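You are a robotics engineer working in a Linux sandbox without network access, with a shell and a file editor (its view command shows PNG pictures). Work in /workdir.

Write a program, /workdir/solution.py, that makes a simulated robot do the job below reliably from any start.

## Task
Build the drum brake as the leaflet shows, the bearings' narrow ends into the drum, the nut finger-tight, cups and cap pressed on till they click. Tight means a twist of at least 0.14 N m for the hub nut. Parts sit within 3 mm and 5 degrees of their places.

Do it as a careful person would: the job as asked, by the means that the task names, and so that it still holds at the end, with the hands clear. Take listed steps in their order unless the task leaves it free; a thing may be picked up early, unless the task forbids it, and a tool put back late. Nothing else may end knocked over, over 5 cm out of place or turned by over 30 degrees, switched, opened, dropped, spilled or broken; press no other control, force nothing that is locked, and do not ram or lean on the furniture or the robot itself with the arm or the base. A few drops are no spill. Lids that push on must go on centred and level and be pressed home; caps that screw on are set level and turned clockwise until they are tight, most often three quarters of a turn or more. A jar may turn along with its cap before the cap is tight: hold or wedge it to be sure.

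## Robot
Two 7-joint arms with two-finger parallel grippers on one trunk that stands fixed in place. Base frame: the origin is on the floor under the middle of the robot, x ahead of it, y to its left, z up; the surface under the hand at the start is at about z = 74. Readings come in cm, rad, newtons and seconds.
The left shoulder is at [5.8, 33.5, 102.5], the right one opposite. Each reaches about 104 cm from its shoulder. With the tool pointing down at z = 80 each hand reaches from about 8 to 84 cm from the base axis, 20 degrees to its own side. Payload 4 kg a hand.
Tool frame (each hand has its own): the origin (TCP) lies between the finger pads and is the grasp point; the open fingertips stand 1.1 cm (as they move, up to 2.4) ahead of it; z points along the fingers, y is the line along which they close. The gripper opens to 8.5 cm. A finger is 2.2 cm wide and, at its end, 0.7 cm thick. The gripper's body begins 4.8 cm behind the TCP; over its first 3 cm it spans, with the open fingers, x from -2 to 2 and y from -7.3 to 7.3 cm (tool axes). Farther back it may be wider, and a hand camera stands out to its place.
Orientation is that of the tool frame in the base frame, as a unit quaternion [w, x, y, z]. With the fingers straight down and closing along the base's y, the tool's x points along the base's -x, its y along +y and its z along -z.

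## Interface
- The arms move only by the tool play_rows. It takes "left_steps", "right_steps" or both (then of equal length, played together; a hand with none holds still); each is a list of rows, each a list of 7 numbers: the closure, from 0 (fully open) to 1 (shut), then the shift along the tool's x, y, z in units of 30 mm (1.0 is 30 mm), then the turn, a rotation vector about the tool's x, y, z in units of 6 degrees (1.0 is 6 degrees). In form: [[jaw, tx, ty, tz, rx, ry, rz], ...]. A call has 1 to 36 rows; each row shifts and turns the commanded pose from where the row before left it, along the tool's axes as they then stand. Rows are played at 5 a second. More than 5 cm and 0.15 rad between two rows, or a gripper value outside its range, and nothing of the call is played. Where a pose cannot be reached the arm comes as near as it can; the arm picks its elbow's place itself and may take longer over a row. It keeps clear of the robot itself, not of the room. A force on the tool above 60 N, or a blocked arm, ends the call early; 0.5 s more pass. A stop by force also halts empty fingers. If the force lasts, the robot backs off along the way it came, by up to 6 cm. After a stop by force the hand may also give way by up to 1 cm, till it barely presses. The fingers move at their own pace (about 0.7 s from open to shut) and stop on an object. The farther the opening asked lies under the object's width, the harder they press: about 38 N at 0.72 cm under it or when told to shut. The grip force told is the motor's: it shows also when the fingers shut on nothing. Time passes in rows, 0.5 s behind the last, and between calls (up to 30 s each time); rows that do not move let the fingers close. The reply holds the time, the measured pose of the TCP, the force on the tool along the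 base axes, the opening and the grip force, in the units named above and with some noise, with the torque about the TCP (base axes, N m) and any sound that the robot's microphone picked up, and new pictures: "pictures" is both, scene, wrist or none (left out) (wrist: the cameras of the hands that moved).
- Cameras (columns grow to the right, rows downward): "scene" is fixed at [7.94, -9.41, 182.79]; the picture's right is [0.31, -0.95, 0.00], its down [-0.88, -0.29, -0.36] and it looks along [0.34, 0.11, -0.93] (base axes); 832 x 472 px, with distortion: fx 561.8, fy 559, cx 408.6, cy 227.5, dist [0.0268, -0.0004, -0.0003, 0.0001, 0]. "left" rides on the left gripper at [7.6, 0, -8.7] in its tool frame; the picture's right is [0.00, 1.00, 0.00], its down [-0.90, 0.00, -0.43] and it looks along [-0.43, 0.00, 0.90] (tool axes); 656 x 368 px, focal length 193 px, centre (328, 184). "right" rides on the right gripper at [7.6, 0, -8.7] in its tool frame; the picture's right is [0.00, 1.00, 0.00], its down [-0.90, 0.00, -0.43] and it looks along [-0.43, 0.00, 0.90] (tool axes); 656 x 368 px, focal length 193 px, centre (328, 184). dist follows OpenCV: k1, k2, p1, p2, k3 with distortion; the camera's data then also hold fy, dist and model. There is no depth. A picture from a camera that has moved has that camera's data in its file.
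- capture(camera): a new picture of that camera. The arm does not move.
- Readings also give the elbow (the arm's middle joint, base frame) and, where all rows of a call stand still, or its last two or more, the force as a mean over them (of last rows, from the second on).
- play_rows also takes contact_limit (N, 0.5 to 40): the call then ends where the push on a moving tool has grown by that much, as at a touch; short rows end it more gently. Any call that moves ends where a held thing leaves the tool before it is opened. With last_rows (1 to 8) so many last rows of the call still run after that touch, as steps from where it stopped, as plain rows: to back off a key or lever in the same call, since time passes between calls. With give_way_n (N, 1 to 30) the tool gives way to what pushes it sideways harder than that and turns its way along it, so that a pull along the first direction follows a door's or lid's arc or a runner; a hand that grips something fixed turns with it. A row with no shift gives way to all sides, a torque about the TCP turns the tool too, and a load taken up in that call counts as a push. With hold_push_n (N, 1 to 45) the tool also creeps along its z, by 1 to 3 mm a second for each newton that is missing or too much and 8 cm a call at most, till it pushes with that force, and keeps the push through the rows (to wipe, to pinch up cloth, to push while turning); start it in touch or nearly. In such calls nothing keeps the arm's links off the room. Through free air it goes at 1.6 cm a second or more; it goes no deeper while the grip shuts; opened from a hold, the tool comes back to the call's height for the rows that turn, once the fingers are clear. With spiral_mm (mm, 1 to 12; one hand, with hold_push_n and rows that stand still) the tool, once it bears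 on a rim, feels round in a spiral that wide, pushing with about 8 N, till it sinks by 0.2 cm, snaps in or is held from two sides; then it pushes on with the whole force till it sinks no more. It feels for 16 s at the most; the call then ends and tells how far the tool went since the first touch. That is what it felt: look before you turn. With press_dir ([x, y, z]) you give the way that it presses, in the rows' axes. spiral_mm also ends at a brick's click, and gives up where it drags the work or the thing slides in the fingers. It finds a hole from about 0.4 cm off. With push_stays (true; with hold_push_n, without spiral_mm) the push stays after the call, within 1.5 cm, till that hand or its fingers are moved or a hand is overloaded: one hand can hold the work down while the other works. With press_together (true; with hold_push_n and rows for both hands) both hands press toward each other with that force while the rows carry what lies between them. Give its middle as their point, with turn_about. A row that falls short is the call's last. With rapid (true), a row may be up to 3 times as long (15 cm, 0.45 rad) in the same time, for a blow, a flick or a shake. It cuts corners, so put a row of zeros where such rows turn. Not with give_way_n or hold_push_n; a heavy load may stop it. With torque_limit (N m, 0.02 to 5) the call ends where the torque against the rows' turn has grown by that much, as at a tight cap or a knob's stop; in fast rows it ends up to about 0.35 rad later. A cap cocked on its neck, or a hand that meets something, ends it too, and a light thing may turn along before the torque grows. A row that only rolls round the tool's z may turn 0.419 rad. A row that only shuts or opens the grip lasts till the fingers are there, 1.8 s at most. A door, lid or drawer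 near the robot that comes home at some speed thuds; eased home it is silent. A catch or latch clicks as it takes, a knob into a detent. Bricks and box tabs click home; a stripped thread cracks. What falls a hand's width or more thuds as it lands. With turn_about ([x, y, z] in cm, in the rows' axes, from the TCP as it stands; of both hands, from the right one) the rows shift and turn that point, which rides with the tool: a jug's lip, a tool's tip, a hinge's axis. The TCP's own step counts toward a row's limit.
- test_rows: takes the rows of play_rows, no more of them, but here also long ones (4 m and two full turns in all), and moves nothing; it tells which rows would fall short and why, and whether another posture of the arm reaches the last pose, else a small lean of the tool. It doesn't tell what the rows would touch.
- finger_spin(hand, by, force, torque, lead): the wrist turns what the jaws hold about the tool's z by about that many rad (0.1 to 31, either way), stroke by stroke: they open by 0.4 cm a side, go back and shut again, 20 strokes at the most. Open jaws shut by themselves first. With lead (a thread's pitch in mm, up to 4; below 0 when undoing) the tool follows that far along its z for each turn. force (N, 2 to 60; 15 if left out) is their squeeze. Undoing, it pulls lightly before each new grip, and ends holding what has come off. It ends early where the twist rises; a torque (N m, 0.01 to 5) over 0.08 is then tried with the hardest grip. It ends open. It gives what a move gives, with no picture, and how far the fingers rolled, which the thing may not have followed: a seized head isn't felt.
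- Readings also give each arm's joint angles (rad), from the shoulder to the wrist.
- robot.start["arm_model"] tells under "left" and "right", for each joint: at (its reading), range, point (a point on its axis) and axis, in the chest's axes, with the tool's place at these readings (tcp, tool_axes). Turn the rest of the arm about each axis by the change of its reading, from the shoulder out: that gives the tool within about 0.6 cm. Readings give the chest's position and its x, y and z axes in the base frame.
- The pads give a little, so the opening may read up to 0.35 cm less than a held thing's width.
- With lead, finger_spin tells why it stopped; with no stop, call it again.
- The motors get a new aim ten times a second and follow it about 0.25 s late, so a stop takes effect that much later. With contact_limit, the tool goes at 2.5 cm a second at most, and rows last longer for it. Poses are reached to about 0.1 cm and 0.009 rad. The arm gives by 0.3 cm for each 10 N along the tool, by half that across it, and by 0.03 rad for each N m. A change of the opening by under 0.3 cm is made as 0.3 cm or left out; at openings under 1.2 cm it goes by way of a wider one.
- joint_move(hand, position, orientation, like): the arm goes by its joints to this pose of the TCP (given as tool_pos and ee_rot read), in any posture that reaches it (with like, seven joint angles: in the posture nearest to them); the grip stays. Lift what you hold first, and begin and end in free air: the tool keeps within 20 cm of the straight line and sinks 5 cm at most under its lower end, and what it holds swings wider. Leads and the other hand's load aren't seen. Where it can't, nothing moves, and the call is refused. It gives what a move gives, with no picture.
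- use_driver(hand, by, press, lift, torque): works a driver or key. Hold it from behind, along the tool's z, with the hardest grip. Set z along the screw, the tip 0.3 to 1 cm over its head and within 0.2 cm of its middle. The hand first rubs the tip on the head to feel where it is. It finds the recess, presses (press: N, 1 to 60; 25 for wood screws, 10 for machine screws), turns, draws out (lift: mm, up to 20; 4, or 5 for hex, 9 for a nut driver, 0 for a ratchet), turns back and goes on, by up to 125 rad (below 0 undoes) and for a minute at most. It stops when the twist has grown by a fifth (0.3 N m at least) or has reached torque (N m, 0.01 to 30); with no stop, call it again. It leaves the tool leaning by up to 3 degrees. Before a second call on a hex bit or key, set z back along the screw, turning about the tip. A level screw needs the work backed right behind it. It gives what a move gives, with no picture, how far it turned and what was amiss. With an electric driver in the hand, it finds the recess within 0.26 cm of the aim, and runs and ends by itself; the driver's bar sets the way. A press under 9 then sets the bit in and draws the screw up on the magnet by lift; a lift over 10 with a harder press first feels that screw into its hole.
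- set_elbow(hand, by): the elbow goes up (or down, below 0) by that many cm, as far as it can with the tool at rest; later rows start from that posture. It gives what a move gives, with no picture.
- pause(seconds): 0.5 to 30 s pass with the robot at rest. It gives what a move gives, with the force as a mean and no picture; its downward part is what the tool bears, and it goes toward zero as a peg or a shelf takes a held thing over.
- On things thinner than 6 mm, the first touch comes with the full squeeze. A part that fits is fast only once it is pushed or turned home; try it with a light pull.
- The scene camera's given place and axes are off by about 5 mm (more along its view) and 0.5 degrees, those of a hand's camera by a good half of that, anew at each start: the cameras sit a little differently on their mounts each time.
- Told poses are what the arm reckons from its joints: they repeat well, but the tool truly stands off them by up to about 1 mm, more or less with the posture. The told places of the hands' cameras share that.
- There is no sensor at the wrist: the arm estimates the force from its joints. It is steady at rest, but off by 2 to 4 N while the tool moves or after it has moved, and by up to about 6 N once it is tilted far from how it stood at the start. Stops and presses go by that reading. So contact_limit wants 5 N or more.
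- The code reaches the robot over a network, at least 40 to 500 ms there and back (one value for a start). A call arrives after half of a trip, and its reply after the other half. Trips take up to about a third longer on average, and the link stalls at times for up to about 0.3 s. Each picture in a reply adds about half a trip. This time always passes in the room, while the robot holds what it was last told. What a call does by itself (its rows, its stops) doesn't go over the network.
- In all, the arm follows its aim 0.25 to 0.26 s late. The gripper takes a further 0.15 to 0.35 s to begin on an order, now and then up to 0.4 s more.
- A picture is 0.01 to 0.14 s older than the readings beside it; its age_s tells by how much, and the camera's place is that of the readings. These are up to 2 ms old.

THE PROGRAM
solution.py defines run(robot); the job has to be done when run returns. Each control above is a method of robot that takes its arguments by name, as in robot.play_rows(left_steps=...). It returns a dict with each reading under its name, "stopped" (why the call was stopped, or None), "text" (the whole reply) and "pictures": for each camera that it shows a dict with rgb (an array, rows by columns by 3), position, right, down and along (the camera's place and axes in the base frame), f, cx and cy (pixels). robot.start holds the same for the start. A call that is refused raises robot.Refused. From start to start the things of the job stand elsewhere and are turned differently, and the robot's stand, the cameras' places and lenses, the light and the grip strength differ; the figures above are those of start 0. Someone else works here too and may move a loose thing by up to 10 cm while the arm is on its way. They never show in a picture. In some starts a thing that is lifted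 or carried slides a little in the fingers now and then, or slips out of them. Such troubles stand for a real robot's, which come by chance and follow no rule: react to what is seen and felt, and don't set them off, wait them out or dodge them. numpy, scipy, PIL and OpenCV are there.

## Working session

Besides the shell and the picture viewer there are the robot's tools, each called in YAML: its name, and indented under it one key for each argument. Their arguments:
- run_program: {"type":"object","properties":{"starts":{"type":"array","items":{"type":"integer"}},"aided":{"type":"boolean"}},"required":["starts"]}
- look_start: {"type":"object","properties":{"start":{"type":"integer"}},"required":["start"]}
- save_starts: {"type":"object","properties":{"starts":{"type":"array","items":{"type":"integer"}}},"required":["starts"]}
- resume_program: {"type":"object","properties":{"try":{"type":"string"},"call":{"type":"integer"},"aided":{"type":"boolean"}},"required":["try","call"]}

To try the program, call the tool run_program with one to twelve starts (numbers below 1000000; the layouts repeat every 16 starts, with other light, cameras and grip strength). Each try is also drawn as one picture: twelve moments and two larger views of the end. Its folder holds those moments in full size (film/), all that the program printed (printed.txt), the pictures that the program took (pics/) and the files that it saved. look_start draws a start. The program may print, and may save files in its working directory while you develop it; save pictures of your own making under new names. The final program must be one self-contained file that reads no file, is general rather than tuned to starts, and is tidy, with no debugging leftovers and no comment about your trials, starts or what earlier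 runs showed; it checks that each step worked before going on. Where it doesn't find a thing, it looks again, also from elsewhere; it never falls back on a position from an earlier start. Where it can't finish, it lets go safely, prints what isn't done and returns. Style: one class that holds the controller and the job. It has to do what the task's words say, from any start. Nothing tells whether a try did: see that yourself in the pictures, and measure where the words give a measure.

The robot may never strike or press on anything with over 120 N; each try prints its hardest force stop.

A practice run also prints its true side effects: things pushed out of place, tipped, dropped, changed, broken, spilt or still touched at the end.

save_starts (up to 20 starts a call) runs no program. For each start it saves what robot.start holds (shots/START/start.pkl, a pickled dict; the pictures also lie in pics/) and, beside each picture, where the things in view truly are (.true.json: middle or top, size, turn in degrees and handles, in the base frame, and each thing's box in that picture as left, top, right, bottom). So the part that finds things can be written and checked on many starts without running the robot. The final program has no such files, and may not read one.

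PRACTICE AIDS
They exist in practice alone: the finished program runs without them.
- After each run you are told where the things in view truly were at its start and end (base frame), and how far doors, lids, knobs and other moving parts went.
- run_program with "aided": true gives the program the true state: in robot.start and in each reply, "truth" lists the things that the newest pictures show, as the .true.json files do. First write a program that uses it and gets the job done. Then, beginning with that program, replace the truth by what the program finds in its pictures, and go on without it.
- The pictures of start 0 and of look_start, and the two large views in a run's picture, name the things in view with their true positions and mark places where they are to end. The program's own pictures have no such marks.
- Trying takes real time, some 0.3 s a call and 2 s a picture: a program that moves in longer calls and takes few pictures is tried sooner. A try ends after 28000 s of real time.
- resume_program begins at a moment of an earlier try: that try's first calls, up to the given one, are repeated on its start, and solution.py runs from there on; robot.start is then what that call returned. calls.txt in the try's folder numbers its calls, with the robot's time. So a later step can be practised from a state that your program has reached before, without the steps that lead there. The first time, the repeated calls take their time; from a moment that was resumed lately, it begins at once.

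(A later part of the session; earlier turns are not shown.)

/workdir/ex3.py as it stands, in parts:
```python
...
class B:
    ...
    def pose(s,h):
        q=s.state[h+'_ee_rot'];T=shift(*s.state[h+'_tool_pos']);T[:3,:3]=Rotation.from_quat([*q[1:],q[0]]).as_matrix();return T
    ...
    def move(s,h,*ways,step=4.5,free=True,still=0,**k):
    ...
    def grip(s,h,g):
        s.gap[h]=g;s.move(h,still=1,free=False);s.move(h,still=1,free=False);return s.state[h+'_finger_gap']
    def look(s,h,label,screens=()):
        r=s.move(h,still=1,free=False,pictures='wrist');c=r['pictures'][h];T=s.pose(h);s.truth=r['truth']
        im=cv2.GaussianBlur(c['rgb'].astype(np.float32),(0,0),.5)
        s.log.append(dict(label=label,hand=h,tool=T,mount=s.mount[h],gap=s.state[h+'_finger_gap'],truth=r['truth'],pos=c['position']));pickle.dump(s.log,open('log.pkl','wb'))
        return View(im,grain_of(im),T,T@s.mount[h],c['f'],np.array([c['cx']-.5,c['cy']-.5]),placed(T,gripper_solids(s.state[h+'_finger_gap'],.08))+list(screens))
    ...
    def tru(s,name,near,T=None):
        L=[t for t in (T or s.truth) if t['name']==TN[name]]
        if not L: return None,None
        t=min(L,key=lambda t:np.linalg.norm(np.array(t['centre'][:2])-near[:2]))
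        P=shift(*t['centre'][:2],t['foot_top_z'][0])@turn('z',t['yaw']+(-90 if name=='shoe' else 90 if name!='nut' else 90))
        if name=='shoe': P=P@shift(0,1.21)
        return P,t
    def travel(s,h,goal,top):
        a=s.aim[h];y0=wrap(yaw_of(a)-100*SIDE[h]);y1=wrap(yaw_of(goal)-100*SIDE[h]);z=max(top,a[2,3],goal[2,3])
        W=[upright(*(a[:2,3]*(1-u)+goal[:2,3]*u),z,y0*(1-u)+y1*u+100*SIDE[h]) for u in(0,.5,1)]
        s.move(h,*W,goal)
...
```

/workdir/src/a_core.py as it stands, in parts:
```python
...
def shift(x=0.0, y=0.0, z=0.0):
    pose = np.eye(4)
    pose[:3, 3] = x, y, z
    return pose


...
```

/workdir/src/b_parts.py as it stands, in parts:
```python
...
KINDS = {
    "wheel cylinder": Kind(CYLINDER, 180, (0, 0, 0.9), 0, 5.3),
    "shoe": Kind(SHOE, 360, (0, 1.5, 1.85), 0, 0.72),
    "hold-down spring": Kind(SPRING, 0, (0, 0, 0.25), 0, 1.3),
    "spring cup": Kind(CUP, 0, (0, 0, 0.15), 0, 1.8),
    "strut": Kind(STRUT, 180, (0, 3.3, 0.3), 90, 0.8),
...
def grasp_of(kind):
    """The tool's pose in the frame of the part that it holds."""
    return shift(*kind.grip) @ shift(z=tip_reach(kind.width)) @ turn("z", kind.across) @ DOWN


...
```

View /workdir/v/a.png

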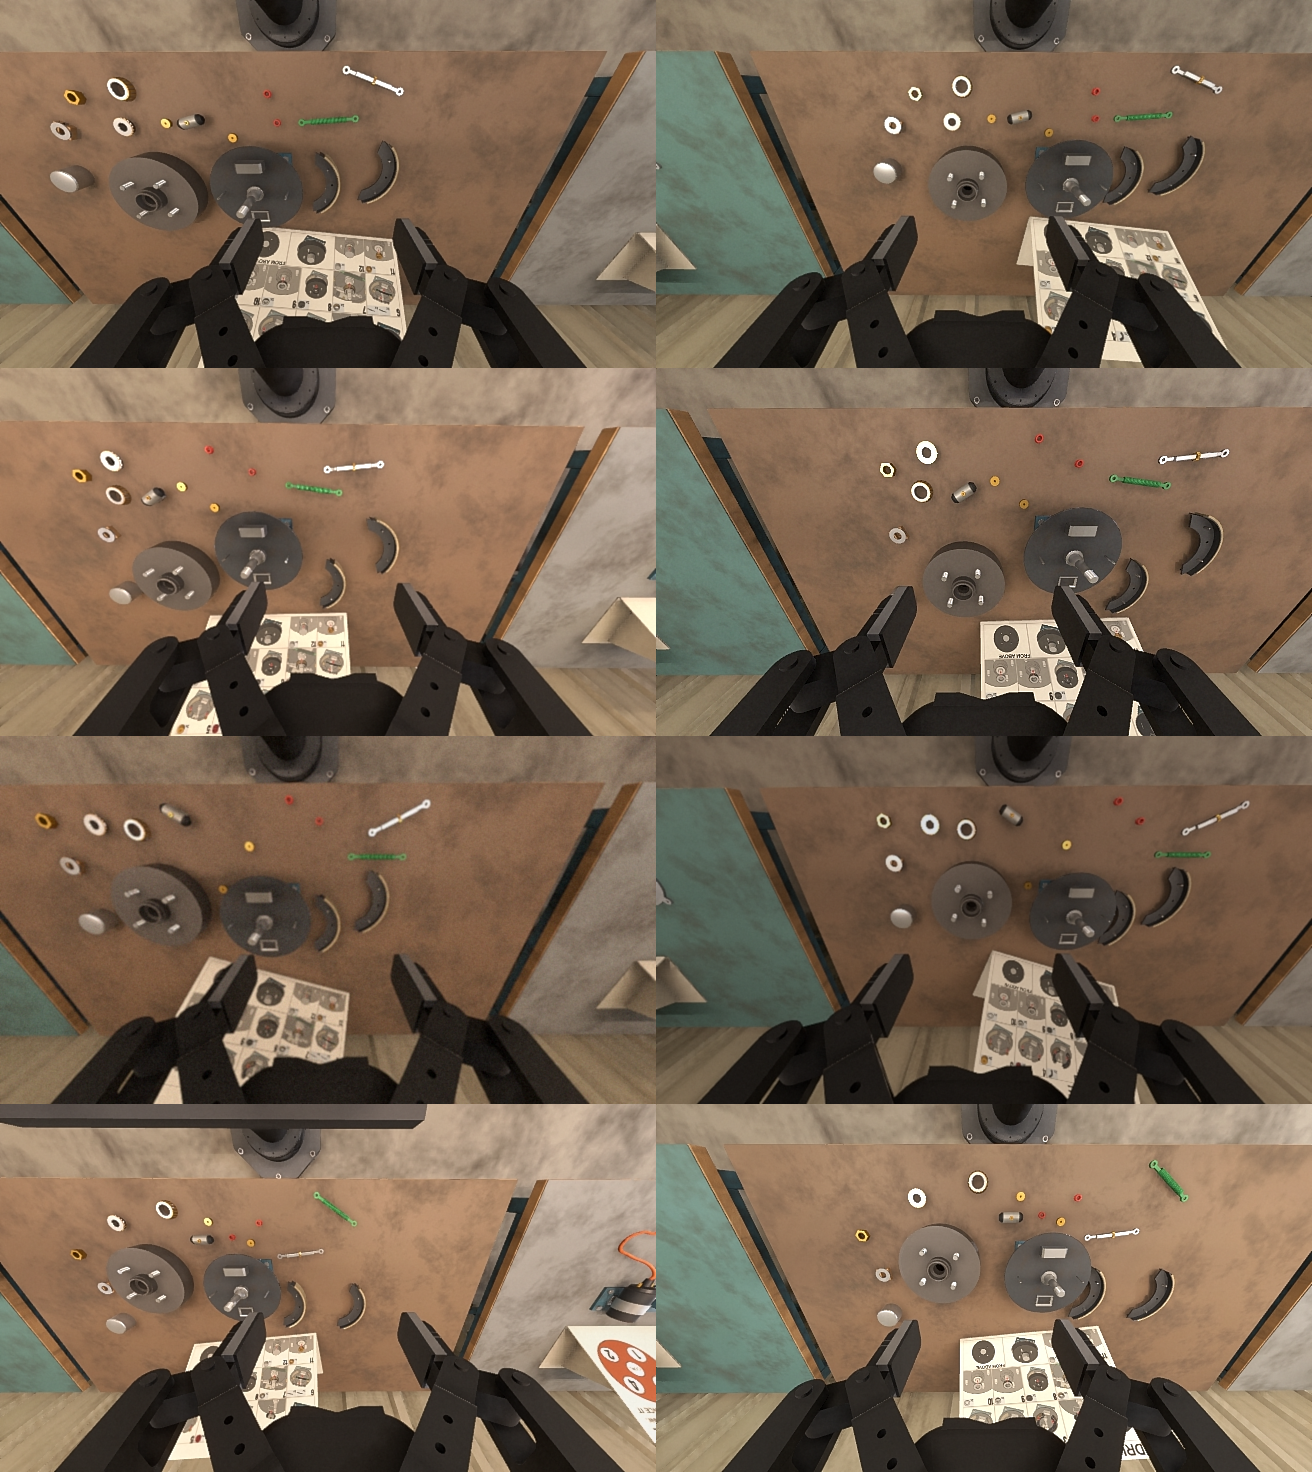

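```bash
cd /workdir && cat > ex5.py <<'EOF'
def run(robot):
    s=B(robot);R='right'
    P,t=s.tru('drum',np.zeros(3),s.truth0)
    def rep(n):
        s.look(R,'d');t=s.tru('drum',np.zeros(3))[1];print('  ',n,'tool',round(s.pose(R)[2,3]-G[2,3],2),'drum',round(t['centre'][2]-77.33,2),t['tilt'],s.state['right_wrist_force'],s.state['right_finger_gap'],s.state['right_grip_force'],s.state['time_s'])
    for k in range(3):
        s.gap[R]=7.5;G=P@grasp_of(KINDS['drum'])
        s.travel(R,shift(z=4)@G,0);s.look(R,'d');P,t=s.tru('drum',np.zeros(3));G=P@grasp_of(KINDS['drum']);s.move(R,shift(z=3)@G,(G,.5),contact_limit=10);print('DRUM',s.grip(R,0),s.state['right_grip_force'])
        r=s.move(R,(shift(z=2.5)@G,.3),free=False);rep('lift')
        if not r['stopped']:
            r=s.move(R,(shift(z=16)@G,2),free=False);rep('high')
        if not r['stopped']:
            r=s.move(R,(shift(z=2.5)@G,2),(shift(z=.2)@G,.3),free=False);rep('down')
        s.grip(R,7.5);s.move(R,shift(z=6)@G);s.look(R,'d');P,t=s.tru('drum',np.zeros(3))
EOF
cat src/a_core.py src/b_parts.py ex3.py ex5.py > solution.py; grep -n -i -E "hold_push|finger_spin" runs/004_start0/calls.txt | cut -c1-200; tail -5 runs/004_start0/calls.txt | cut -c1-200
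```

```text
301:301 570.5 s finger_spin
303:303 630.6 s finger_spin
305:305 682.6 s finger_spin
328 721.6 s play_rows
329 722.4 s play_rows
330 724.6 s play_rows
331 725.4 s play_rows
332 729.4 s play_rows
```

run_program:
  starts: [0,3]
  aided: true

```text
start 0: the program ran to its end; ended at 73 s after 45 calls; force stops 0; side effects: none; picture: runs/006_start0/film.png
truly, at the start (base frame, cm): wheel cylinder middle [39.5, -9.4, 75.8], turned -76.0 degrees; lined shoe middle [54.0, 18.6, 75.5], turned 86.0 degrees; hold-down spring middle [39.8, 8.1, 74.5], turned -81.0 degrees; lined shoe middle [51.7, 31.3, 75.5], turned 73.0 degrees; hold-down spring middle [34.3, 6.8, 74.5], turned -65.0 degrees; adjuster strut middle [32.0, 27.8, 74.8], turned -109.0 degrees; return spring middle [39.4, 19.0, 74.6], turned -86.0 degrees; large bearing middle [33.4, -22.0, 74.7], turned -86.0 degrees; hub drum middle [55.9, -21.2, 77.3], turned -87.0 degrees; small bearing middle [40.6, -24.5, 74.6], turned -88.0 degrees; thrust washer middle [41.4, -38.0, 75.3], turned -117.0 degrees; spring cup middle [43.0, -2.0, 74.4], turned -60.0 degrees; spring cup middle [39.9, -15.6, 74.4], turned -88.0 degrees; hub nut middle [34.8, -32.0, 74.6], turned -75.0 degrees; grease cap middle [52.3, -41.2, 75.9], turned -101.0 degrees; washer rest middle [41.4, -38.0, 74.6], turned -117.0 degrees
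truly, at the end (base frame, cm): wheel cylinder middle [39.5, -9.4, 75.8], turned -76.0 degrees; lined shoe middle [54.0, 18.6, 75.5], turned 86.0 degrees; hold-down spring middle [39.8, 8.1, 74.5], turned -81.0 degrees; lined shoe middle [51.7, 31.3, 75.5], turned 73.0 degrees; hold-down spring middle [34.3, 6.8, 74.5], turned -65.0 degrees; adjuster strut middle [32.0, 27.8, 74.8], turned -109.0 degrees; return spring middle [39.4, 19.0, 74.6], turned -86.0 degrees; large bearing middle [33.4, -22.0, 74.7], turned -86.0 degrees; hub drum middle [56.0, -21.5, 77.3], turned -86.0 degrees; small bearing middle [40.6, -24.5, 74.6], turned -88.0 degrees; thrust washer middle [41.4, -38.0, 75.3], turned -117.0 degrees; spring cup middle [43.0, -2.0, 74.4], turned -60.0 degrees; spring cup middle [39.9, -15.6, 74.4], turned -88.0 degrees; hub nut middle [34.8, -32.0, 74.6], turned -75.0 degrees; grease cap middle [52.3, -41.2, 75.9], turned -101.0 degrees; washer rest middle [41.4, -38.0, 74.6], turned -117.0 degrees
DRUM 5.61 38.1
   >> stopped in row 1 (right hand): the held thing left the tool; the commanded pose is now the measured one ['stopped in row 1 (right hand): the held thing left the tool; the commanded pose is now the measured one'] ['stopped in row 1 (right hand)']
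   lift tool 2.58 drum -0.03 0 [0.9, -1.0, 0.0] 1.36 2.2 12.1
   high tool 16.06 drum -0.03 0 [-0.6, 0.5, -0.1] 0.0 28.1 15.0
   down tool 1.17 drum -0.03 0 [-6.7, -1.5, 19.3] 0.0 27.9 19.5
DRUM 5.61 37.5
   lift tool 2.54 drum 2.47 0 [0.1, -0.3, -24.7] 5.61 37.3 35.9
   high tool 15.96 drum 15.87 0 [0.1, -0.4, -24.5] 5.61 37.7 39.5
   down tool 0.19 drum 0.07 0 [0.4, -0.6, -23.5] 5.61 37.8 44.8
DRUM 5.61 38.0
   lift tool 2.51 drum 2.47 0 [0.3, -0.7, -26.1] 5.61 37.9 61.0
   high tool 16.02 drum 15.97 1 [1.3, -0.4, -25.6] 5.61 37.6 63.9
   down tool 0.2 drum 0.07 0 [1.0, -1.0, -23.9] 5.61 37.9 68.4

start 3: the program ran to its end; ended at 63 s after 39 calls; force stops 0; side effects: none; picture: runs/006_start3/film.png
truly, at the start (base frame, cm): wheel cylinder middle [41.4, -19.8, 75.8], turned -58.0 degrees; lined shoe middle [64.8, 21.0, 75.5], turned 83.0 degrees; hold-down spring middle [36.1, 2.7, 74.5], turned -81.0 degrees; lined shoe middle [52.6, 33.4, 75.5], turned 106.0 degrees; hold-down spring middle [31.9, -5.6, 74.5], turned -88.0 degrees; adjuster strut middle [35.0, 24.7, 74.8], turned -84.0 degrees; return spring middle [39.6, 16.0, 74.6], turned -97.0 degrees; large bearing middle [41.3, -28.5, 74.7], turned -103.0 degrees; hub drum middle [62.2, -20.5, 77.3], turned -85.0 degrees; small bearing middle [34.2, -26.5, 74.6], turned -90.0 degrees; thrust washer middle [50.7, -35.0, 75.3], turned -66.0 degrees; spring cup middle [39.3, -13.6, 74.4], turned -93.0 degrees; spring cup middle [43.9, -7.3, 74.4], turned -66.0 degrees; hub nut middle [37.2, -34.5, 74.6], turned -117.0 degrees; grease cap middle [67.8, -37.4, 75.9], turned -83.0 degrees; washer rest middle [50.7, -35.0, 74.6], turned -66.0 degrees
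truly, at the end (base frame, cm): wheel cylinder middle [41.4, -19.8, 75.8], turned -58.0 degrees; lined shoe middle [64.8, 21.0, 75.5], turned 83.0 degrees; hold-down spring middle [36.1, 2.7, 74.5], turned -81.0 degrees; lined shoe middle [52.6, 33.4, 75.5], turned 106.0 degrees; hold-down spring middle [31.9, -5.6, 74.5], turned -88.0 degrees; adjuster strut middle [35.0, 24.7, 74.8], turned -84.0 degrees; return spring middle [39.6, 16.0, 74.6], turned -97.0 degrees; large bearing middle [41.3, -28.5, 74.7], turned -103.0 degrees; hub drum middle [59.0, -20.3, 77.3], turned -83.0 degrees; small bearing middle [34.2, -26.5, 74.6], turned -90.0 degrees; thrust washer middle [50.7, -35.0, 75.3], turned -66.0 degrees; spring cup middle [39.3, -13.6, 74.4], turned -93.0 degrees; spring cup middle [43.9, -7.3, 74.4], turned -66.0 degrees; hub nut middle [37.2, -34.5, 74.6], turned -117.0 degrees; grease cap middle [67.8, -37.4, 75.9], turned -83.0 degrees; washer rest middle [50.7, -35.0, 74.6], turned -66.0 degrees
 now the measured one ['stops so far: 1', 'stopped in row 6 (right hand): the arm was blocked; the commanded pose is now the measured one'] ['stops so far', 'stopped in row 6 (right hand)']
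   >> stopped in row 1 (right hand): the held thing left the tool; the commanded pose is now the measured one ['stops so far: 1', 'stopped in row 1 (right hand): the held thing left the tool; the commanded pose is now the measured one'] ['stops so far', 'stopped in row 1 (right hand)']
   high tool 2.58 drum -0.03 0 [0.1, -1.4, 1.2] 0.0 19.6 15.7
   >> None ['stops so far: 1'] ['stops so far']
   >> None ['stops so far: 1'] ['stops so far']
   >> None ['stops so far: 1'] ['stops so far']
   >> None ['stops so far: 1'] ['stops so far']
   >> None ['stops so far: 1'] ['stops so far']
   >> None ['stops so far: 1'] ['stops so far']
   >> None ['stops so far: 1'] ['stops so far']
   >> None ['stops so far: 1'] ['stops so far']
   >> None ['stops so far: 1'] ['stops so far']
DRUM 5.6 36.4
   >> None ['stops so far: 1'] ['stops so far']
   >> None ['stops so far: 1'] ['stops so far']
   lift tool 2.47 drum 1.87 1 [0.0, -0.3, -25.2] 5.6 35.4 31.9
   >> None ['stops so far: 1'] ['stops so far']
   >> None ['stops so far: 1'] ['stops so far']
   high tool 16.03 drum 15.47 1 [1.1, -0.6, -24.3] 5.6 35.6 35.6
   >> None ['stops so far: 1'] ['stops so far']
   >> None ['stops so far: 1'] ['stops so far']
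   down tool 0.66 drum 0.07 0 [0.1, -3.0, -17.2] 5.6 35.9 40.2
   >> None ['stops so far: 1'] ['stops so far']
   >> None ['stops so far: 1'] ['stops so far']
   >> None ['stops so far: 1'] ['stops so far']
   >> None ['stops so far: 1'] ['stops so far']
   >> None ['stops so far: 1'] ['stops so far']
   >> None ['stops so far: 1'] ['stops so far']
   >> None ['stops so far: 1'] ['stops so far']
   >> None ['stops so far: 1'] ['stops so far']
   >> None ['stops so far: 1'] ['stops so far']
DRUM 5.6 36.0
   >> stopped in row 9 (right hand): the held thing left the tool; the commanded pose is now the measured one ['stops so far: 1', 'stopped in row 9 (right hand): the held thing left the tool; the commanded pose is now the measured one'] ['stops so far', 'stopped in row 9 (right hand)']
   >> None ['stops so far: 1'] ['stops so far']
   lift tool 2.62 drum -0.03 0 [-0.7, -0.1, 0.9] 0.0 28.5 57.6
   >> None ['stops so far: 1'] ['stops so far']
   >> None ['stops so far: 1'] ['stops so far']
   >> None ['stops so far: 1'] ['stops so far']
   >> None ['stops so far: 1'] ['stops so far']
```

```bash
cd /workdir && grep -v "None \['stops" runs/006_start3/printed.txt | cut -c1-250; echo; cat runs/005_start3/printed.txt | cut -c1-200; cat runs/005_start0/printed.txt | tail -8 | cut -c1-200
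```

```text
DRUM 5.6 35.5
   lift tool 0.59 drum 0.07 0 [0.6, 0.3, -23.5] 5.6 35.9 13.0
   >> stopped in row 6 (right hand): the arm was blocked; the commanded pose is now the measured one ['stops so far: 1', 'stopped in row 6 (right hand): the arm was blocked; the commanded pose is now the measured one'] ['stops so far', 'stopped in ro
   >> stopped in row 1 (right hand): the held thing left the tool; the commanded pose is now the measured one ['stops so far: 1', 'stopped in row 1 (right hand): the held thing left the tool; the commanded pose is now the measured one'] ['stops so fa
   high tool 2.58 drum -0.03 0 [0.1, -1.4, 1.2] 0.0 19.6 15.7
DRUM 5.6 36.4
   lift tool 2.47 drum 1.87 1 [0.0, -0.3, -25.2] 5.6 35.4 31.9
   high tool 16.03 drum 15.47 1 [1.1, -0.6, -24.3] 5.6 35.6 35.6
   down tool 0.66 drum 0.07 0 [0.1, -3.0, -17.2] 5.6 35.9 40.2
DRUM 5.6 36.0
   >> stopped in row 9 (right hand): the held thing left the tool; the commanded pose is now the measured one ['stops so far: 1', 'stopped in row 9 (right hand): the held thing left the tool; the commanded pose is now the measured one'] ['stops so fa
   lift tool 2.62 drum -0.03 0 [-0.7, -0.1, 0.9] 0.0 28.5 57.6

LB 0.15 0 0 z -0.006675494343213018 4.48 36.0 [0.6, -0.5, 0.4]
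    [4.48, 4.48, 4.48, 4.48, 4.48] 36.2 {'name': 'large bearing', 'centre': [41.3, -28.5, 75.9], 'size': [4.6, 4.6, 1.5], 'yaw': -103.0, 'tilt': 0, 'foot_top_z': [75.1, 76.6]}
LB 0.15 0 15 z -0.056675494343210175 4.36 35.6 [-0.1, -0.5, 1.4]
    [4.36, 4.36, 4.36, 4.36, 4.36] 35.4 {'name': 'large bearing', 'centre': [41.3, -28.5, 75.9], 'size': [4.6, 4.6, 1.5], 'yaw': -103.0, 'tilt': 0, 'foot_top_z': [75.2, 76.7]}
LB 0.0 0 0 z 0.0033245056567920983 4.52 35.4 [0.8, -0.9, 0.6]
    [4.52, 4.52, 4.52, 4.52, 4.52] 35.5 {'name': 'large bearing', 'centre': [41.3, -28.5, 75.9], 'size': [4.6, 4.6, 1.5], 'yaw': -103.0, 'tilt': 0, 'foot_top_z': [75.2, 76.7]}
LB 0.05 4.35 0 z -0.026675494343194828 4.52 20.7 [-1.0, -0.6, 1.5]
    [4.52, 4.52, 4.52, 4.52, 4.52] 20.3 {'name': 'large bearing', 'centre': [41.3, -28.5, 76.0], 'size': [4.6, 4.6, 1.5], 'yaw': -103.0, 'tilt': 0, 'foot_top_z': [75.2, 76.7]}
LB 0.05 4.35 15 z 0.003324505656806309 4.36 0.5 [-0.6, -0.8, 1.3]
    [4.36, 4.36, 4.36, 4.36, 4.36] 0.0 {'name': 'large bearing', 'centre': [41.4, -28.5, 74.7], 'size': [4.6, 4.6, 1.5], 'yaw': -103.0, 'tilt': 0, 'foot_top_z': [74.0, 75.5]}
LB 0.15 0 7 z 0.0033245056567920983 4.44 35.2 [-0.7, 0.0, 0.8]
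    [4.44, 4.44, 4.44, 4.44, 4.44] 35.9 {'name': 'large bearing', 'centre': [41.3, -28.5, 75.9], 'size': [4.6, 4.6, 1.5], 'yaw': -103.0, 'tilt': 0, 'foot_top_z': [75.1, 76.6]}
DRUM 5.6 36.2
   lift tool 0.52 drum 0.07 0 [-0.4, -1.3, -23.0] 5.6 35.6 114.5
   wait tool 0.52 drum 0.07 0 [-0.7, -1.3, -22.8] 5.6 35.6 120.1
   >> stopped in row 8 (right hand): the held thing left the tool; the commanded pose is now the measured one ['stopped in row 8 (right hand): the held thing left the tool; the commanded pose is now t
   up 0.5 tool 6.54 drum -0.03 0 [0.5, -1.1, 0.7] 0.0 28.9 123.5
    [4.36, 4.36, 4.36, 4.36, 4.36] 0.0 {'name': 'large bearing', 'centre': [33.5, -22.0, 74.7], 'size': [4.6, 4.6, 1.5], 'yaw': -85.0, 'tilt': 0, 'foot_top_z': [74.0, 75.5]}
LB 0.15 0 7 z 0.2633245056567972 4.2 37.3 [-0.9, -1.1, 7.9]
    [4.2, 4.2, 4.2, 4.2, 4.2] 38.3 {'name': 'large bearing', 'centre': [33.5, -22.0, 75.6], 'size': [4.6, 4.6, 1.5], 'yaw': -93.0, 'tilt': 0, 'foot_top_z': [74.9, 76.4]}
DRUM 5.61 37.7
   >> stopped in row 9 (right hand): the held thing left the tool; the commanded pose is now the measured one ['stopped in row 9 (right hand): the held thing left the tool; the commanded pose is now t
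   lift tool 2.53 drum -0.03 0 [1.0, -0.1, 1.0] 0.0 29.1 111.5
   wait tool 2.53 drum -0.03 0 [1.0, -0.1, 0.9] 0.0 28.6 117.0
   up 0.5 tool 6.48 drum -0.03 0 [-0.4, -0.2, -0.1] 0.0 28.8 120.0
```

View /workdir/runs/006_start3/film.png

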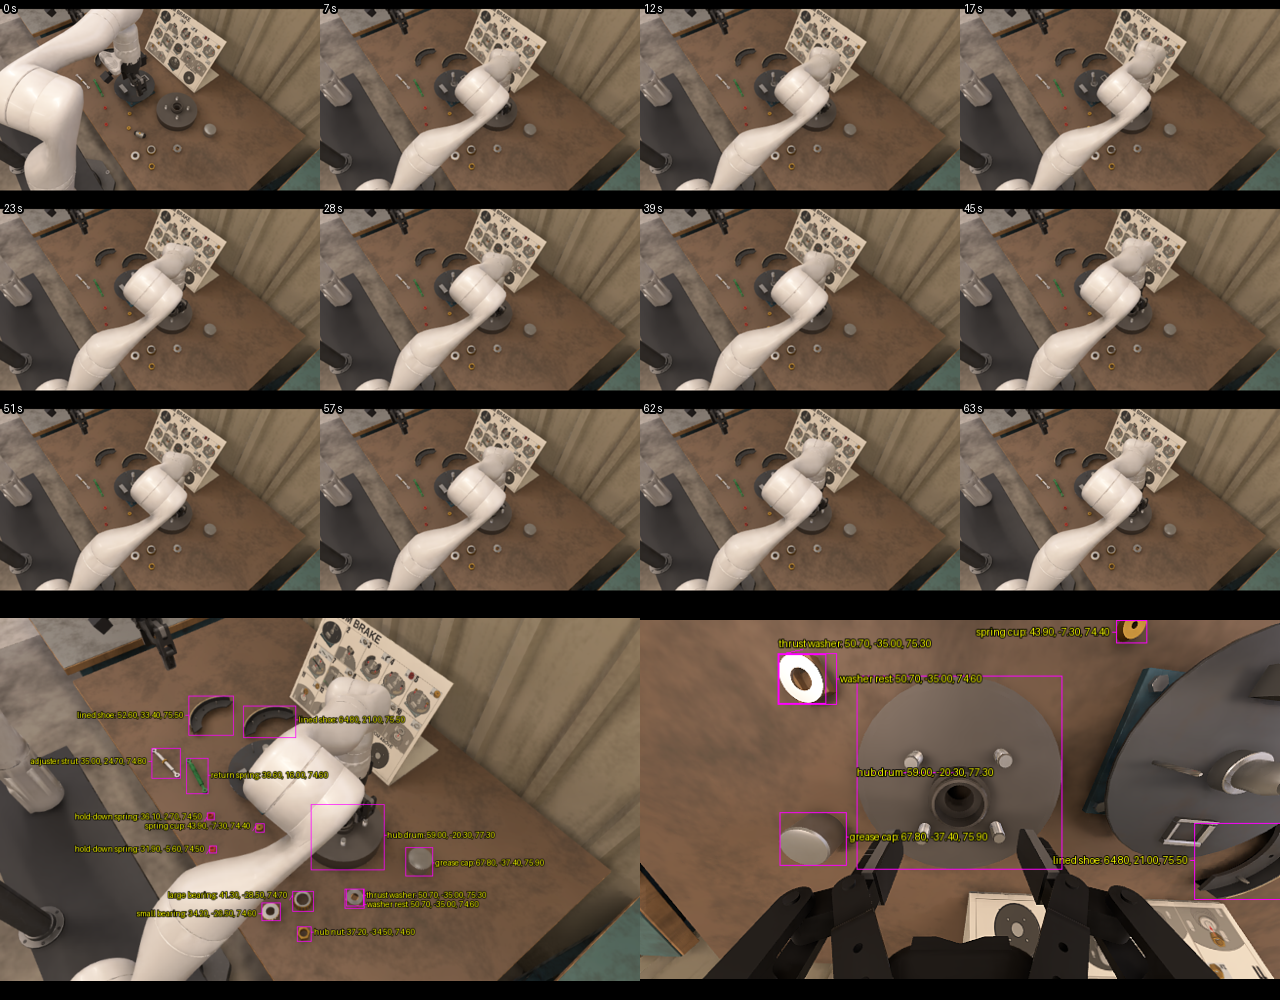

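```bash
cd /workdir && cat > ex5.py <<'EOF'
import builtins
def print(*a):
    with open('out.txt','a') as f: builtins.print(*a,file=f)
STD=STD+('stops so far',)
def run(robot):
    s=B(robot);R='right'
    P,t=s.tru('drum',np.zeros(3),s.truth0)
    def rep(n):
        s.look(R,'d');t=s.tru('drum',np.zeros(3))[1];print('  ',n,'tool',round(s.pose(R)[2,3]-G[2,3],2),'drum',round(t['centre'][2]-77.33,2),t['tilt'],s.state['right_wrist_force'],s.state['right_finger_gap'],s.state['right_grip_force'],s.state['time_s'])
    def go(dz):
        s.gap[R]=7.5
        s.travel(R,shift(z=4)@P@grasp_of(KINDS['drum']),0);s.look(R,'d');Q,t=s.tru('drum',np.zeros(3));G=shift(z=dz)@Q@grasp_of(KINDS['drum']);s.move(R,shift(z=3)@G,(G,.5),contact_limit=10);print('DRUM',s.grip(R,0),s.state['right_grip_force']);return Q,G
    P,G=go(.5);o=[]
    for i in range(1,9):
        r=s.move(R,(shift(z=-.2*i)@G,.1),still=2,free=False);o.append((round(s.pose(R)[2,3]-G[2,3],2),s.state['right_wrist_force'][2]))
        if r['stopped'] or o[-1][0]<-.45: break
    print('  push',[(float(a),b) for a,b in o])
    s.move(R,s.pose(R),free=False);s.grip(R,7.5);s.aim[R]=s.pose(R)
    for k in range(3):
        P,G=go(-.1);o=[]
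        for i in range(1,13):
            r=s.move(R,(shift(z=.3*i)@G,.15),free=False);o.append((float(round(s.pose(R)[2,3]-G[2,3],2)),s.state['right_wrist_force'][2]))
            if r['stopped']: break
        print('  lift',o);rep('lift')
        if s.state['right_finger_gap']>5:
            r=s.move(R,(shift(z=16)@G,2),free=False);rep('high')
        if s.state['right_finger_gap']>5:
            r=s.move(R,(shift(z=2.5)@G,2),(shift(z=.2)@G,.3),free=False);rep('down')
        s.grip(R,7.5);s.aim[R]=s.pose(R);s.move(R,shift(z=6)@G);s.look(R,'d');P,t=s.tru('drum',np.zeros(3))
EOF
cat src/a_core.py src/b_parts.py ex3.py ex5.py > solution.py
```

```text
(no output)
```

run_program:
  starts: [0,1,3,4,5]
  aided: true

```text
start 0: the program ran to its end; ended at 112 s after 84 calls; force stops 0; side effects: none; picture: runs/007_start0/film.png
truly, at the start (base frame, cm): wheel cylinder middle [39.5, -9.4, 75.8], turned -76.0 degrees; lined shoe middle [54.0, 18.6, 75.5], turned 86.0 degrees; hold-down spring middle [39.8, 8.1, 74.5], turned -81.0 degrees; lined shoe middle [51.7, 31.3, 75.5], turned 73.0 degrees; hold-down spring middle [34.3, 6.8, 74.5], turned -65.0 degrees; adjuster strut middle [32.0, 27.8, 74.8], turned -109.0 degrees; return spring middle [39.4, 19.0, 74.6], turned -86.0 degrees; large bearing middle [33.4, -22.0, 74.7], turned -86.0 degrees; hub drum middle [55.9, -21.2, 77.3], turned -87.0 degrees; small bearing middle [40.6, -24.5, 74.6], turned -88.0 degrees; thrust washer middle [41.4, -38.0, 75.3], turned -117.0 degrees; spring cup middle [43.0, -2.0, 74.4], turned -60.0 degrees; spring cup middle [39.9, -15.6, 74.4], turned -88.0 degrees; hub nut middle [34.8, -32.0, 74.6], turned -75.0 degrees; grease cap middle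 [52.3, -41.2, 75.9], turned -101.0 degrees; washer rest middle [41.4, -38.0, 74.6], turned -117.0 degrees
truly, at the end (base frame, cm): wheel cylinder middle [39.5, -9.4, 75.8], turned -76.0 degrees; lined shoe middle [54.0, 18.6, 75.5], turned 86.0 degrees; hold-down spring middle [39.8, 8.1, 74.5], turned -81.0 degrees; lined shoe middle [51.7, 31.3, 75.5], turned 73.0 degrees; hold-down spring middle [34.3, 6.8, 74.5], turned -65.0 degrees; adjuster strut middle [32.0, 27.8, 74.8], turned -109.0 degrees; return spring middle [39.4, 19.0, 74.6], turned -86.0 degrees; large bearing middle [33.4, -22.0, 74.7], turned -86.0 degrees; hub drum middle [55.9, -21.3, 77.3], turned -86.0 degrees; small bearing middle [40.6, -24.5, 74.6], turned -88.0 degrees; thrust washer middle [41.4, -38.0, 75.3], turned -117.0 degrees; spring cup middle [43.0, -2.0, 74.4], turned -60.0 degrees; spring cup middle [39.9, -15.6, 74.4], turned -88.0 degrees; hub nut middle [34.8, -32.0, 74.6], turned -75.0 degrees; grease cap middle [52.3, -41.2, 75.9], turned -101.0 degrees; washer rest middle [41.4, -38.0, 74.6], turned -117.0 degrees

start 1: the program ran to its end; ended at 151 s after 94 calls; force stops 0; side effects: none; picture: runs/007_start1/film.png
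truly, at the start (base frame, cm): wheel cylinder middle [30.6, -11.4, 75.8], turned -92.0 degrees; lined shoe middle [50.7, 18.7, 75.5], turned 121.0 degrees; hold-down spring middle [40.1, 17.2, 74.5], turned -85.0 degrees; lined shoe middle [67.6, 31.9, 75.5], turned 78.0 degrees; hold-down spring middle [42.6, 7.7, 74.5], turned -122.0 degrees; adjuster strut middle [33.5, 20.4, 74.8], turned -83.0 degrees; return spring middle [47.3, 35.6, 74.6], turned -90.0 degrees; large bearing middle [33.8, -21.2, 74.7], turned -98.0 degrees; hub drum middle [49.9, -17.3, 77.3], turned -98.0 degrees; small bearing middle [35.1, -29.4, 74.6], turned -86.0 degrees; thrust washer middle [50.2, -36.0, 75.3], turned -89.0 degrees; spring cup middle [39.0, 7.0, 74.4], turned -86.0 degrees; spring cup middle [37.3, 0.9, 74.4], turned -123.0 degrees; hub nut middle [45.0, -35.0, 74.6], turned -125.0 degrees; grease cap middle [60.7, -40.5, 75.9], turned -61.0 degrees; washer rest middle [50.2, -36.0, 74.6], turned -89.0 degrees
truly, at the end (base frame, cm): wheel cylinder middle [30.6, -11.4, 75.8], turned -92.0 degrees; lined shoe middle [50.7, 18.7, 75.5], turned 121.0 degrees; hold-down spring middle [40.1, 17.2, 74.5], turned -85.0 degrees; lined shoe middle [67.6, 31.9, 75.5], turned 78.0 degrees; hold-down spring middle [42.6, 7.7, 74.5], turned -122.0 degrees; adjuster strut middle [33.5, 20.4, 74.8], turned -83.0 degrees; return spring middle [47.3, 35.6, 74.6], turned -90.0 degrees; large bearing middle [33.8, -21.2, 74.7], turned -98.0 degrees; hub drum middle [50.0, -17.3, 77.3], turned -98.0 degrees; small bearing middle [35.1, -29.4, 74.6], turned -86.0 degrees; thrust washer middle [50.2, -36.0, 75.3], turned -89.0 degrees; spring cup middle [39.0, 7.0, 74.4], turned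 -86.0 degrees; spring cup middle [37.3, 0.9, 74.4], turned -123.0 degrees; hub nut middle [45.0, -35.0, 74.6], turned -125.0 degrees; grease cap middle [60.7, -40.5, 75.9], turned -61.0 degrees; washer rest middle [50.2, -36.0, 74.6], turned -89.0 degrees

start 3: the program ran to its end; ended at 127 s after 92 calls; force stops 0; side effects: none; picture: runs/007_start3/film.png
truly, at the start (base frame, cm): wheel cylinder middle [41.4, -19.8, 75.8], turned -58.0 degrees; lined shoe middle [64.8, 21.0, 75.5], turned 83.0 degrees; hold-down spring middle [36.1, 2.7, 74.5], turned -81.0 degrees; lined shoe middle [52.6, 33.4, 75.5], turned 106.0 degrees; hold-down spring middle [31.9, -5.6, 74.5], turned -88.0 degrees; adjuster strut middle [35.0, 24.7, 74.8], turned -84.0 degrees; return spring middle [39.6, 16.0, 74.6], turned -97.0 degrees; large bearing middle [41.3, -28.5, 74.7], turned -103.0 degrees; hub drum middle [62.2, -20.5, 77.3], turned -85.0 degrees; small bearing middle [34.2, -26.5, 74.6], turned -90.0 degrees; thrust washer middle [50.7, -35.0, 75.3], turned -66.0 degrees; spring cup middle [39.3, -13.6, 74.4], turned -93.0 degrees; spring cup middle [43.9, -7.3, 74.4], turned -66.0 degrees; hub nut middle [37.2, -34.5, 74.6], turned -117.0 degrees; grease cap middle [67.8, -37.4, 75.9], turned -83.0 degrees; washer rest middle [50.7, -35.0, 74.6], turned -66.0 degrees
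truly, at the end (base frame, cm): wheel cylinder middle [41.4, -19.8, 75.8], turned -58.0 degrees; lined shoe middle [64.8, 21.0, 75.5], turned 83.0 degrees; hold-down spring middle [36.1, 2.7, 74.5], turned -81.0 degrees; lined shoe middle [52.6, 33.4, 75.5], turned 106.0 degrees; hold-down spring middle [31.9, -5.6, 74.5], turned -88.0 degrees; adjuster strut middle [35.0, 24.7, 74.8], turned -84.0 degrees; return spring middle [39.6, 16.0, 74.6], turned -97.0 degrees; large bearing middle [41.3, -28.5, 74.7], turned -103.0 degrees; hub drum middle [59.3, -20.4, 77.3], turned -85.0 degrees; small bearing middle [34.2, -26.5, 74.6], turned -90.0 degrees; thrust washer middle [50.7, -35.0, 75.3], turned -66.0 degrees; spring cup middle [39.3, -13.6, 74.4], turned -93.0 degrees; spring cup middle [43.9, -7.3, 74.4], turned -66.0 degrees; hub nut middle [37.2, -34.5, 74.6], turned -117.0 degrees; grease cap middle [67.8, -37.4, 75.9], turned -83.0 degrees; washer rest middle [50.7, -35.0, 74.6], turned -66.0 degrees

start 4: the program ran to its end; ended at 168 s after 94 calls; force stops 0; side effects: none; picture: runs/007_start4/film.png
truly, at the start (base frame, cm): wheel cylinder middle [37.1, -10.3, 75.8], turned -93.0 degrees; lined shoe middle [51.8, 18.6, 75.5], turned 102.0 degrees; hold-down spring middle [38.0, 2.5, 74.5], turned -75.0 degrees; lined shoe middle [59.5, 32.7, 75.5], turned 90.0 degrees; hold-down spring middle [41.0, 8.7, 74.5], turned -112.0 degrees; adjuster strut middle [34.0, 23.6, 74.8], turned -72.0 degrees; return spring middle [39.9, 26.2, 74.6], turned -98.0 degrees; large bearing middle [37.8, -20.2, 74.7], turned -104.0 degrees; hub drum middle [57.3, -16.7, 77.3], turned -77.0 degrees; small bearing middle [38.2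, -27.7, 74.6], turned -117.0 degrees; thrust washer middle [45.8, -37.9, 75.3], turned -123.0 degrees; spring cup middle [39.1, -1.6, 74.4], turned -105.0 degrees; spring cup middle [33.0, -2.7, 74.4], turned -103.0 degrees; hub nut middle [45.7, -31.6, 74.6], turned -70.0 degrees; grease cap middle [64.2, -37.5, 75.9], turned -94.0 degrees; washer rest middle [45.8, -37.9, 74.6], turned -123.0 degrees
truly, at the end (base frame, cm): wheel cylinder middle [37.1, -10.3, 75.8], turned -93.0 degrees; lined shoe middle [51.8, 18.6, 75.5], turned 102.0 degrees; hold-down spring middle [38.0, 2.5, 74.5], turned -75.0 degrees; lined shoe middle [59.5, 32.7, 75.5], turned 90.0 degrees; hold-down spring middle [41.0, 8.7, 74.5], turned -112.0 degrees; adjuster strut middle [34.0, 23.6, 74.8], turned -72.0 degrees; return spring middle [39.9, 26.2, 74.6], turned -98.0 degrees; large bearing middle [37.8, -20.2, 74.7], turned -104.0 degrees; hub drum middle [57.1, -16.4, 77.3], turned -74.0 degrees; small bearing middle [38.2, -27.7, 74.6], turned -117.0 degrees; thrust washer middle [45.8, -37.9, 75.3], turned -123.0 degrees; spring cup middle [39.1, -1.6, 74.4], turned -105.0 degrees; spring cup middle [33.0, -2.7, 74.4], turned -103.0 degrees; hub nut middle [45.7, -31.6, 74.6], turned -70.0 degrees; grease cap middle [64.2, -37.5, 75.9], turned -94.0 degrees; washer rest middle [45.8, -37.9, 74.6], turned -123.0 degrees

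start 5: the program ran to its end; ended at 129 s after 94 calls; force stops 0; side effects: none; picture: runs/007_start5/film.png
truly, at the start (base frame, cm): wheel cylinder middle [42.4, -19.0, 75.8], turned -128.0 degrees; lined shoe middle [54.2, 19.4, 75.5], turned 80.0 degrees; hold-down spring middle [38.5, 11.4, 74.5], turned -108.0 degrees; lined shoe middle [68.4, 31.7, 75.5], turned 67.0 degrees; hold-down spring middle [43.6, -2.2, 74.5], turned -71.0 degrees; adjuster strut middle [34.1, 31.6, 74.8], turned -70.0 degrees; return spring middle [52.0, 33.6, 74.6], turned -56.0 degrees; large bearing middle [44.4, -29.8, 74.7], turned -87.0 degrees; hub drum middle [58.9, -18.4, 77.3], turned -91.0 degrees; small bearing middle [35.2, -25.1, 74.6], turned -74.0 degrees; thrust washer middle [56.2, -44.0, 75.3], turned -118.0 degrees; spring cup middle [31.9, -0.6, 74.4], turned -107.0 degrees; spring cup middle [38.1, 6.1, 74.4], turned -56.0 degrees; hub nut middle [45.2, -39.1, 74.6], turned -83.0 degrees; grease cap middle [54.5, -36.4, 75.9], turned -110.0 degrees
truly, at the end (base frame, cm): wheel cylinder middle [42.4, -19.0, 75.8], turned -128.0 degrees; lined shoe middle [54.2, 19.4, 75.5], turned 80.0 degrees; hold-down spring middle [38.5, 11.4, 74.5], turned -108.0 degrees; lined shoe middle [68.4, 31.7, 75.5], turned 67.0 degrees; hold-down spring middle [43.6, -2.2, 74.5], turned -71.0 degrees; adjuster strut middle [34.1, 31.6, 74.8], turned -70.0 degrees; return spring middle [52.0, 33.6, 74.6], turned -56.0 degrees; large bearing middle [44.4, -29.8, 74.7], turned -87.0 degrees; hub drum middle [59.1, -18.4, 77.3], turned -91.0 degrees; small bearing middle [35.2, -25.1, 74.6], turned -74.0 degrees; thrust washer middle [56.2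, -44.0, 75.3], turned -118.0 degrees; spring cup middle [31.9, -0.6, 74.4], turned -107.0 degrees; spring cup middle [38.1, 6.1, 74.4], turned -56.0 degrees; hub nut middle [45.2, -39.1, 74.6], turned -83.0 degrees; grease cap middle [54.5, -36.4, 75.9], turned -110.0 degrees; washer rest middle [56.2, -44.0, 74.6], turned -118.0 degrees
```

```bash
cd /workdir; for d in runs/007_*; do echo $d; cut -c1-230 $d/out.txt | sed 's/; the commanded.*//'; done
```

```text
runs/007_start0
DRUM 5.61 38.4
  push [(0.0, 3.5), (-0.01, 6.5), (-0.01, 10.8), (-0.02, 14.1), (-0.07, 16.9), (-0.28, 16.5), (-0.48, 16.4)]
DRUM 5.61 38.0
  lift [(-0.04, -8.0), (-0.04, -15.0), (-0.03, -19.5), (0.14, -22.2), (0.31, -25.3), (0.61, -25.4), (2.06, -25.6), (2.36, -24.5), (2.66, -26.0), (2.97, -25.3), (3.29, -25.7), (3.57, -25.8)]
   lift tool 3.56 drum 2.97 0 [0.4, 0.8, -25.8] 5.61 37.9 44.1
   high tool 15.99 drum 15.37 0 [-0.1, -1.1, -24.9] 5.61 38.2 47.7
   down tool 0.62 drum 0.07 0 [2.9, 0.9, -16.7] 5.61 37.8 52.2
DRUM 5.61 38.1
  lift [(-0.09, -5.8), (-0.08, -10.9), (-0.06, -16.7), (0.01, -20.5), (0.21, -25.5), (0.58, -25.3), (1.85, -20.6), (2.34, -25.9), (2.66, -25.7), (2.92, -24.0), (3.26, -24.8), (3.55, -24.9)]
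   lift tool 3.54 drum 3.27 0 [2.1, 0.0, -24.9] 5.61 38.0 79.1
   high tool 15.87 drum 15.67 0 [1.0, -1.1, -25.1] 5.61 37.4 82.9
   down tool 0.34 drum 0.07 0 [0.6, -0.9, -20.4] 5.61 37.6 87.4
DRUM 5.61 37.7
   >> stopped in row 1 (right hand): the held thing left the tool
  lift [(0.04, -5.8), (0.04, -11.2), (0.07, -15.3), (0.08, -19.5), (0.34, -25.8), (1.52, -19.9), (3.13, -1.5)]
   lift tool 2.42 drum -0.03 0 [0.5, -1.0, -0.2] 0.0 30.5 108.0
runs/007_start1
DRUM 5.59 31.2
  push [(-0.03, 5.9), (-0.04, 9.8), (-0.04, 11.6), (-0.06, 18.5), (-0.2, 18.4), (-0.4, 18.6), (-0.41, 21.9), (-0.73, 20.3)]
DRUM 5.59 30.8
  lift [(0.01, -4.2), (0.0, -11.2), (0.01, -17.9), (0.22, -19.9), (0.44, -22.9), (0.71, -22.7), (2.11, -21.2), (2.35, -21.2), (2.69, -21.9), (3.0, -21.8), (3.29, -21.1), (3.6, -22.1)]
   lift tool 3.6 drum 2.97 1 [-1.0, 0.3, -22.0] 5.59 31.3 53.0
   high tool 15.96 drum 15.27 1 [-1.9, 0.3, -25.3] 5.59 30.9 56.5
   down tool 0.68 drum 0.07 0 [-2.5, 2.1, -12.5] 5.59 30.8 61.6
DRUM 5.59 31.1
  lift [(-0.1, -3.5), (-0.1, -11.1), (-0.05, -16.8), (0.12, -20.7), (0.37, -24.4), (0.63, -25.3), (2.02, -24.0), (2.3, -24.9), (2.59, -24.8), (2.94, -25.8), (3.22, -25.2), (3.57, -24.8)]
   lift tool 3.56 drum 3.37 0 [-1.0, -2.6, -24.8] 5.59 30.7 94.7
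   high tool 15.93 drum 15.77 0 [-2.5, -0.3, -22.9] 5.59 31.0 98.2
   down tool 0.24 drum 0.07 0 [0.2, -0.6, -20.5] 5.59 30.5 103.3
DRUM 5.59 30.7
  lift [(0.03, -3.0), (0.04, -8.6), (0.06, -12.6), (0.12, -17.5), (1.12, -21.2), (1.83, -22.7), (2.1, -23.0), (2.4, -22.0), (2.75, -22.8), (3.01, -23.4), (3.36, -24.0), (3.61, -24.2)]
   lift tool 3.61 drum 2.97 0 [-2.7, 0.1, -24.1] 5.59 30.7 135.4
   high tool 16.03 drum 15.47 0 [-1.9, -1.9, -25.7] 5.59 31.0 138.8
   down tool 0.61 drum 0.07 0 [-0.2, -3.4, -17.3] 5.59 30.6 143.9
runs/007_start3
DRUM 5.6 35.5
  push [(-0.02, 4.1), (-0.03, 7.7), (-0.03, 10.4), (-0.03, 13.7), (-0.03, 17.2), (-0.21, 18.3), (-0.38, 18.9), (-0.38, 22.0)]
DRUM 5.6 35.7
  lift [(-0.03, -6.4), (-0.03, -12.8), (-0.02, -17.2), (0.09, -21.6), (0.31, -21.7), (0.59, -22.8), (0.6, -23.4), (0.64, -24.4), (0.64, -23.3), (0.66, -24.5), (0.67, -24.4), (0.68, -24.2)]
   lift tool 0.64 drum 0.07 0 [1.0, -1.4, -23.4] 5.6 35.9 46.7
   >> stopped in row 6 (right hand): the arm was blocked
   >> stopped in row 1 (right hand): the held thing left the tool
   high tool 2.88 drum -0.03 0 [0.1, -3.2, 1.0] 1.0 2.7 49.4
DRUM 5.6 36.3
  lift [(0.02, -6.0), (0.02, -13.2), (0.03, -17.1), (0.09, -22.3), (0.31, -24.1), (0.62, -24.7), (2.09, -24.6), (2.45, -24.8), (2.71, -25.1), (3.06, -25.6), (3.26, -25.8), (3.55, -25.3)]
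   lift tool 3.57 drum 2.87 1 [0.5, -0.9, -25.4] 5.6 35.1 76.9
   high tool 15.94 drum 15.27 1 [-0.3, -0.6, -25.0] 5.6 35.4 79.9
   down tool 0.69 drum 0.07 0 [-2.4, 1.8, -15.5] 5.6 35.6 84.5
DRUM 5.6 35.8
  lift [(-0.05, -3.6), (-0.05, -8.8), (-0.03, -14.1), (0.02, -17.5), (0.17, -22.5), (0.62, -24.4), (0.86, -25.7), (1.62, -25.7), (2.72, -25.6), (3.03, -24.9), (3.31, -25.2), (3.66, -25.5)]
   lift tool 3.65 drum 3.07 0 [-1.0, -0.9, -25.4] 5.6 35.8 112.7
   high tool 15.95 drum 15.37 0 [0.1, -1.6, -25.6] 5.6 36.0 116.4
   down tool 0.65 drum 0.07 0 [1.7, 0.8, -16.5] 5.6 35.7 121.0
runs/007_start4
DRUM 5.61 31.5
  push [(0.01, 2.4), (0.0, 6.1), (0.0, 9.9), (0.0, 13.3), (-0.1, 14.9), (-0.24, 16.3), (-0.38, 16.7), (-0.59, 16.6)]
DRUM 5.61 30.8
  lift [(0.02, -6.2), (0.03, -9.6), (0.03, -14.3), (0.04, -18.6), (0.35, -24.1), (0.64, -25.3), (0.91, -26.6), (2.13, -23.3), (2.69, -26.5), (3.03, -26.6), (3.34, -26.0), (3.67, -26.4)]
   lift tool 3.66 drum 3.07 0 [0.1, 0.2, -26.5] 5.61 30.8 58.0
   high tool 15.98 drum 15.37 0 [-0.2, 0.4, -26.3] 5.61 31.2 62.5
   down tool 0.61 drum 0.07 0 [0.7, 1.4, -19.3] 5.61 30.7 67.9
DRUM 5.61 30.8
  lift [(-0.03, -5.6), (-0.03, -10.6), (-0.03, -16.2), (0.03, -20.4), (0.35, -24.0), (0.62, -26.1), (0.89, -27.0), (1.52, -29.2), (2.69, -26.2), (3.03, -25.8), (3.25, -26.7), (3.64, -25.6)]
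   lift tool 3.66 drum 3.07 0 [-0.4, 0.7, -25.7] 5.61 30.8 103.7
   high tool 15.99 drum 15.37 0 [-0.3, -1.2, -26.5] 5.61 31.1 108.2
   down tool 0.59 drum 0.07 0 [1.5, -0.6, -18.6] 5.61 31.0 113.6
DRUM 5.61 31.3
  lift [(0.0, -4.8), (0.0, -10.6), (0.01, -16.2), (0.05, -20.4), (0.43, -22.8), (0.62, -25.9), (0.92, -26.7), (1.09, -26.5), (1.49, -26.8), (1.78, -27.3), (3.1, -24.2), (3.12, -26.2)]
   lift tool 3.14 drum 2.57 3 [1.1, -2.7, -26.3] 5.61 30.5 149.8
   high tool 15.97 drum 15.37 3 [-0.9, -0.4, -26.1] 5.61 30.1 154.4
   down tool 0.62 drum 0.07 0 [0.0, 2.1, -18.2] 5.61 30.8 159.8
runs/007_start5
DRUM 5.6 33.2
  push [(0.11, 6.8), (0.1, 10.1), (0.1, 13.1), (0.1, 16.8), (0.1, 20.4), (0.09, 23.2), (0.09, 26.2), (0.09, 29.7)]
DRUM 5.6 32.7
  lift [(-0.02, -6.7), (-0.02, -13.4), (-0.01, -17.3), (0.03, -22.7), (0.29, -23.8), (0.67, -23.4), (0.76, -25.1), (1.08, -26.2), (2.65, -26.0), (2.99, -25.6), (3.32, -26.5), (3.6, -26.5)]
   lift tool 3.59 drum 2.97 0 [-0.5, 1.0, -26.5] 5.6 32.8 44.9
   high tool 15.98 drum 15.37 0 [1.7, 0.1, -26.1] 5.6 33.0 48.8
   down tool 0.62 drum 0.07 0 [2.4, -0.7, -16.7] 5.6 32.8 53.3
DRUM 5.6 32.7
  lift [(0.16, -2.9), (0.17, -7.5), (0.18, -12.1), (0.17, -16.4), (0.26, -24.2), (0.88, -25.1), (2.12, -25.0), (2.4, -25.5), (2.7, -26.7), (2.94, -26.2), (3.28, -25.3), (3.64, -25.5)]
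   lift tool 3.64 drum 3.47 0 [1.4, -1.1, -25.5] 5.6 32.7 81.0
   high tool 15.98 drum 15.77 1 [0.5, 0.6, -25.1] 5.6 33.3 84.8
   down tool 0.27 drum 0.07 0 [1.2, -0.3, -24.8] 5.6 33.0 90.0
DRUM 5.6 32.4
  lift [(-0.07, -7.5), (-0.07, -12.1), (-0.06, -17.5), (0.0, -21.3), (0.24, -22.1), (0.64, -23.8), (0.8, -26.0), (1.72, -27.2), (2.74, -24.9), (3.04, -25.4), (3.34, -25.5), (3.6, -25.5)]
   lift tool 3.64 drum 3.07 0 [1.9, 0.1, -25.3] 5.6 32.6 116.2
   high tool 15.97 drum 15.37 0 [1.6, 0.1, -25.5] 5.6 32.6 119.2
   down tool 0.65 drum 0.07 0 [1.6, -1.9, -18.9] 5.6 33.1 123.7
```

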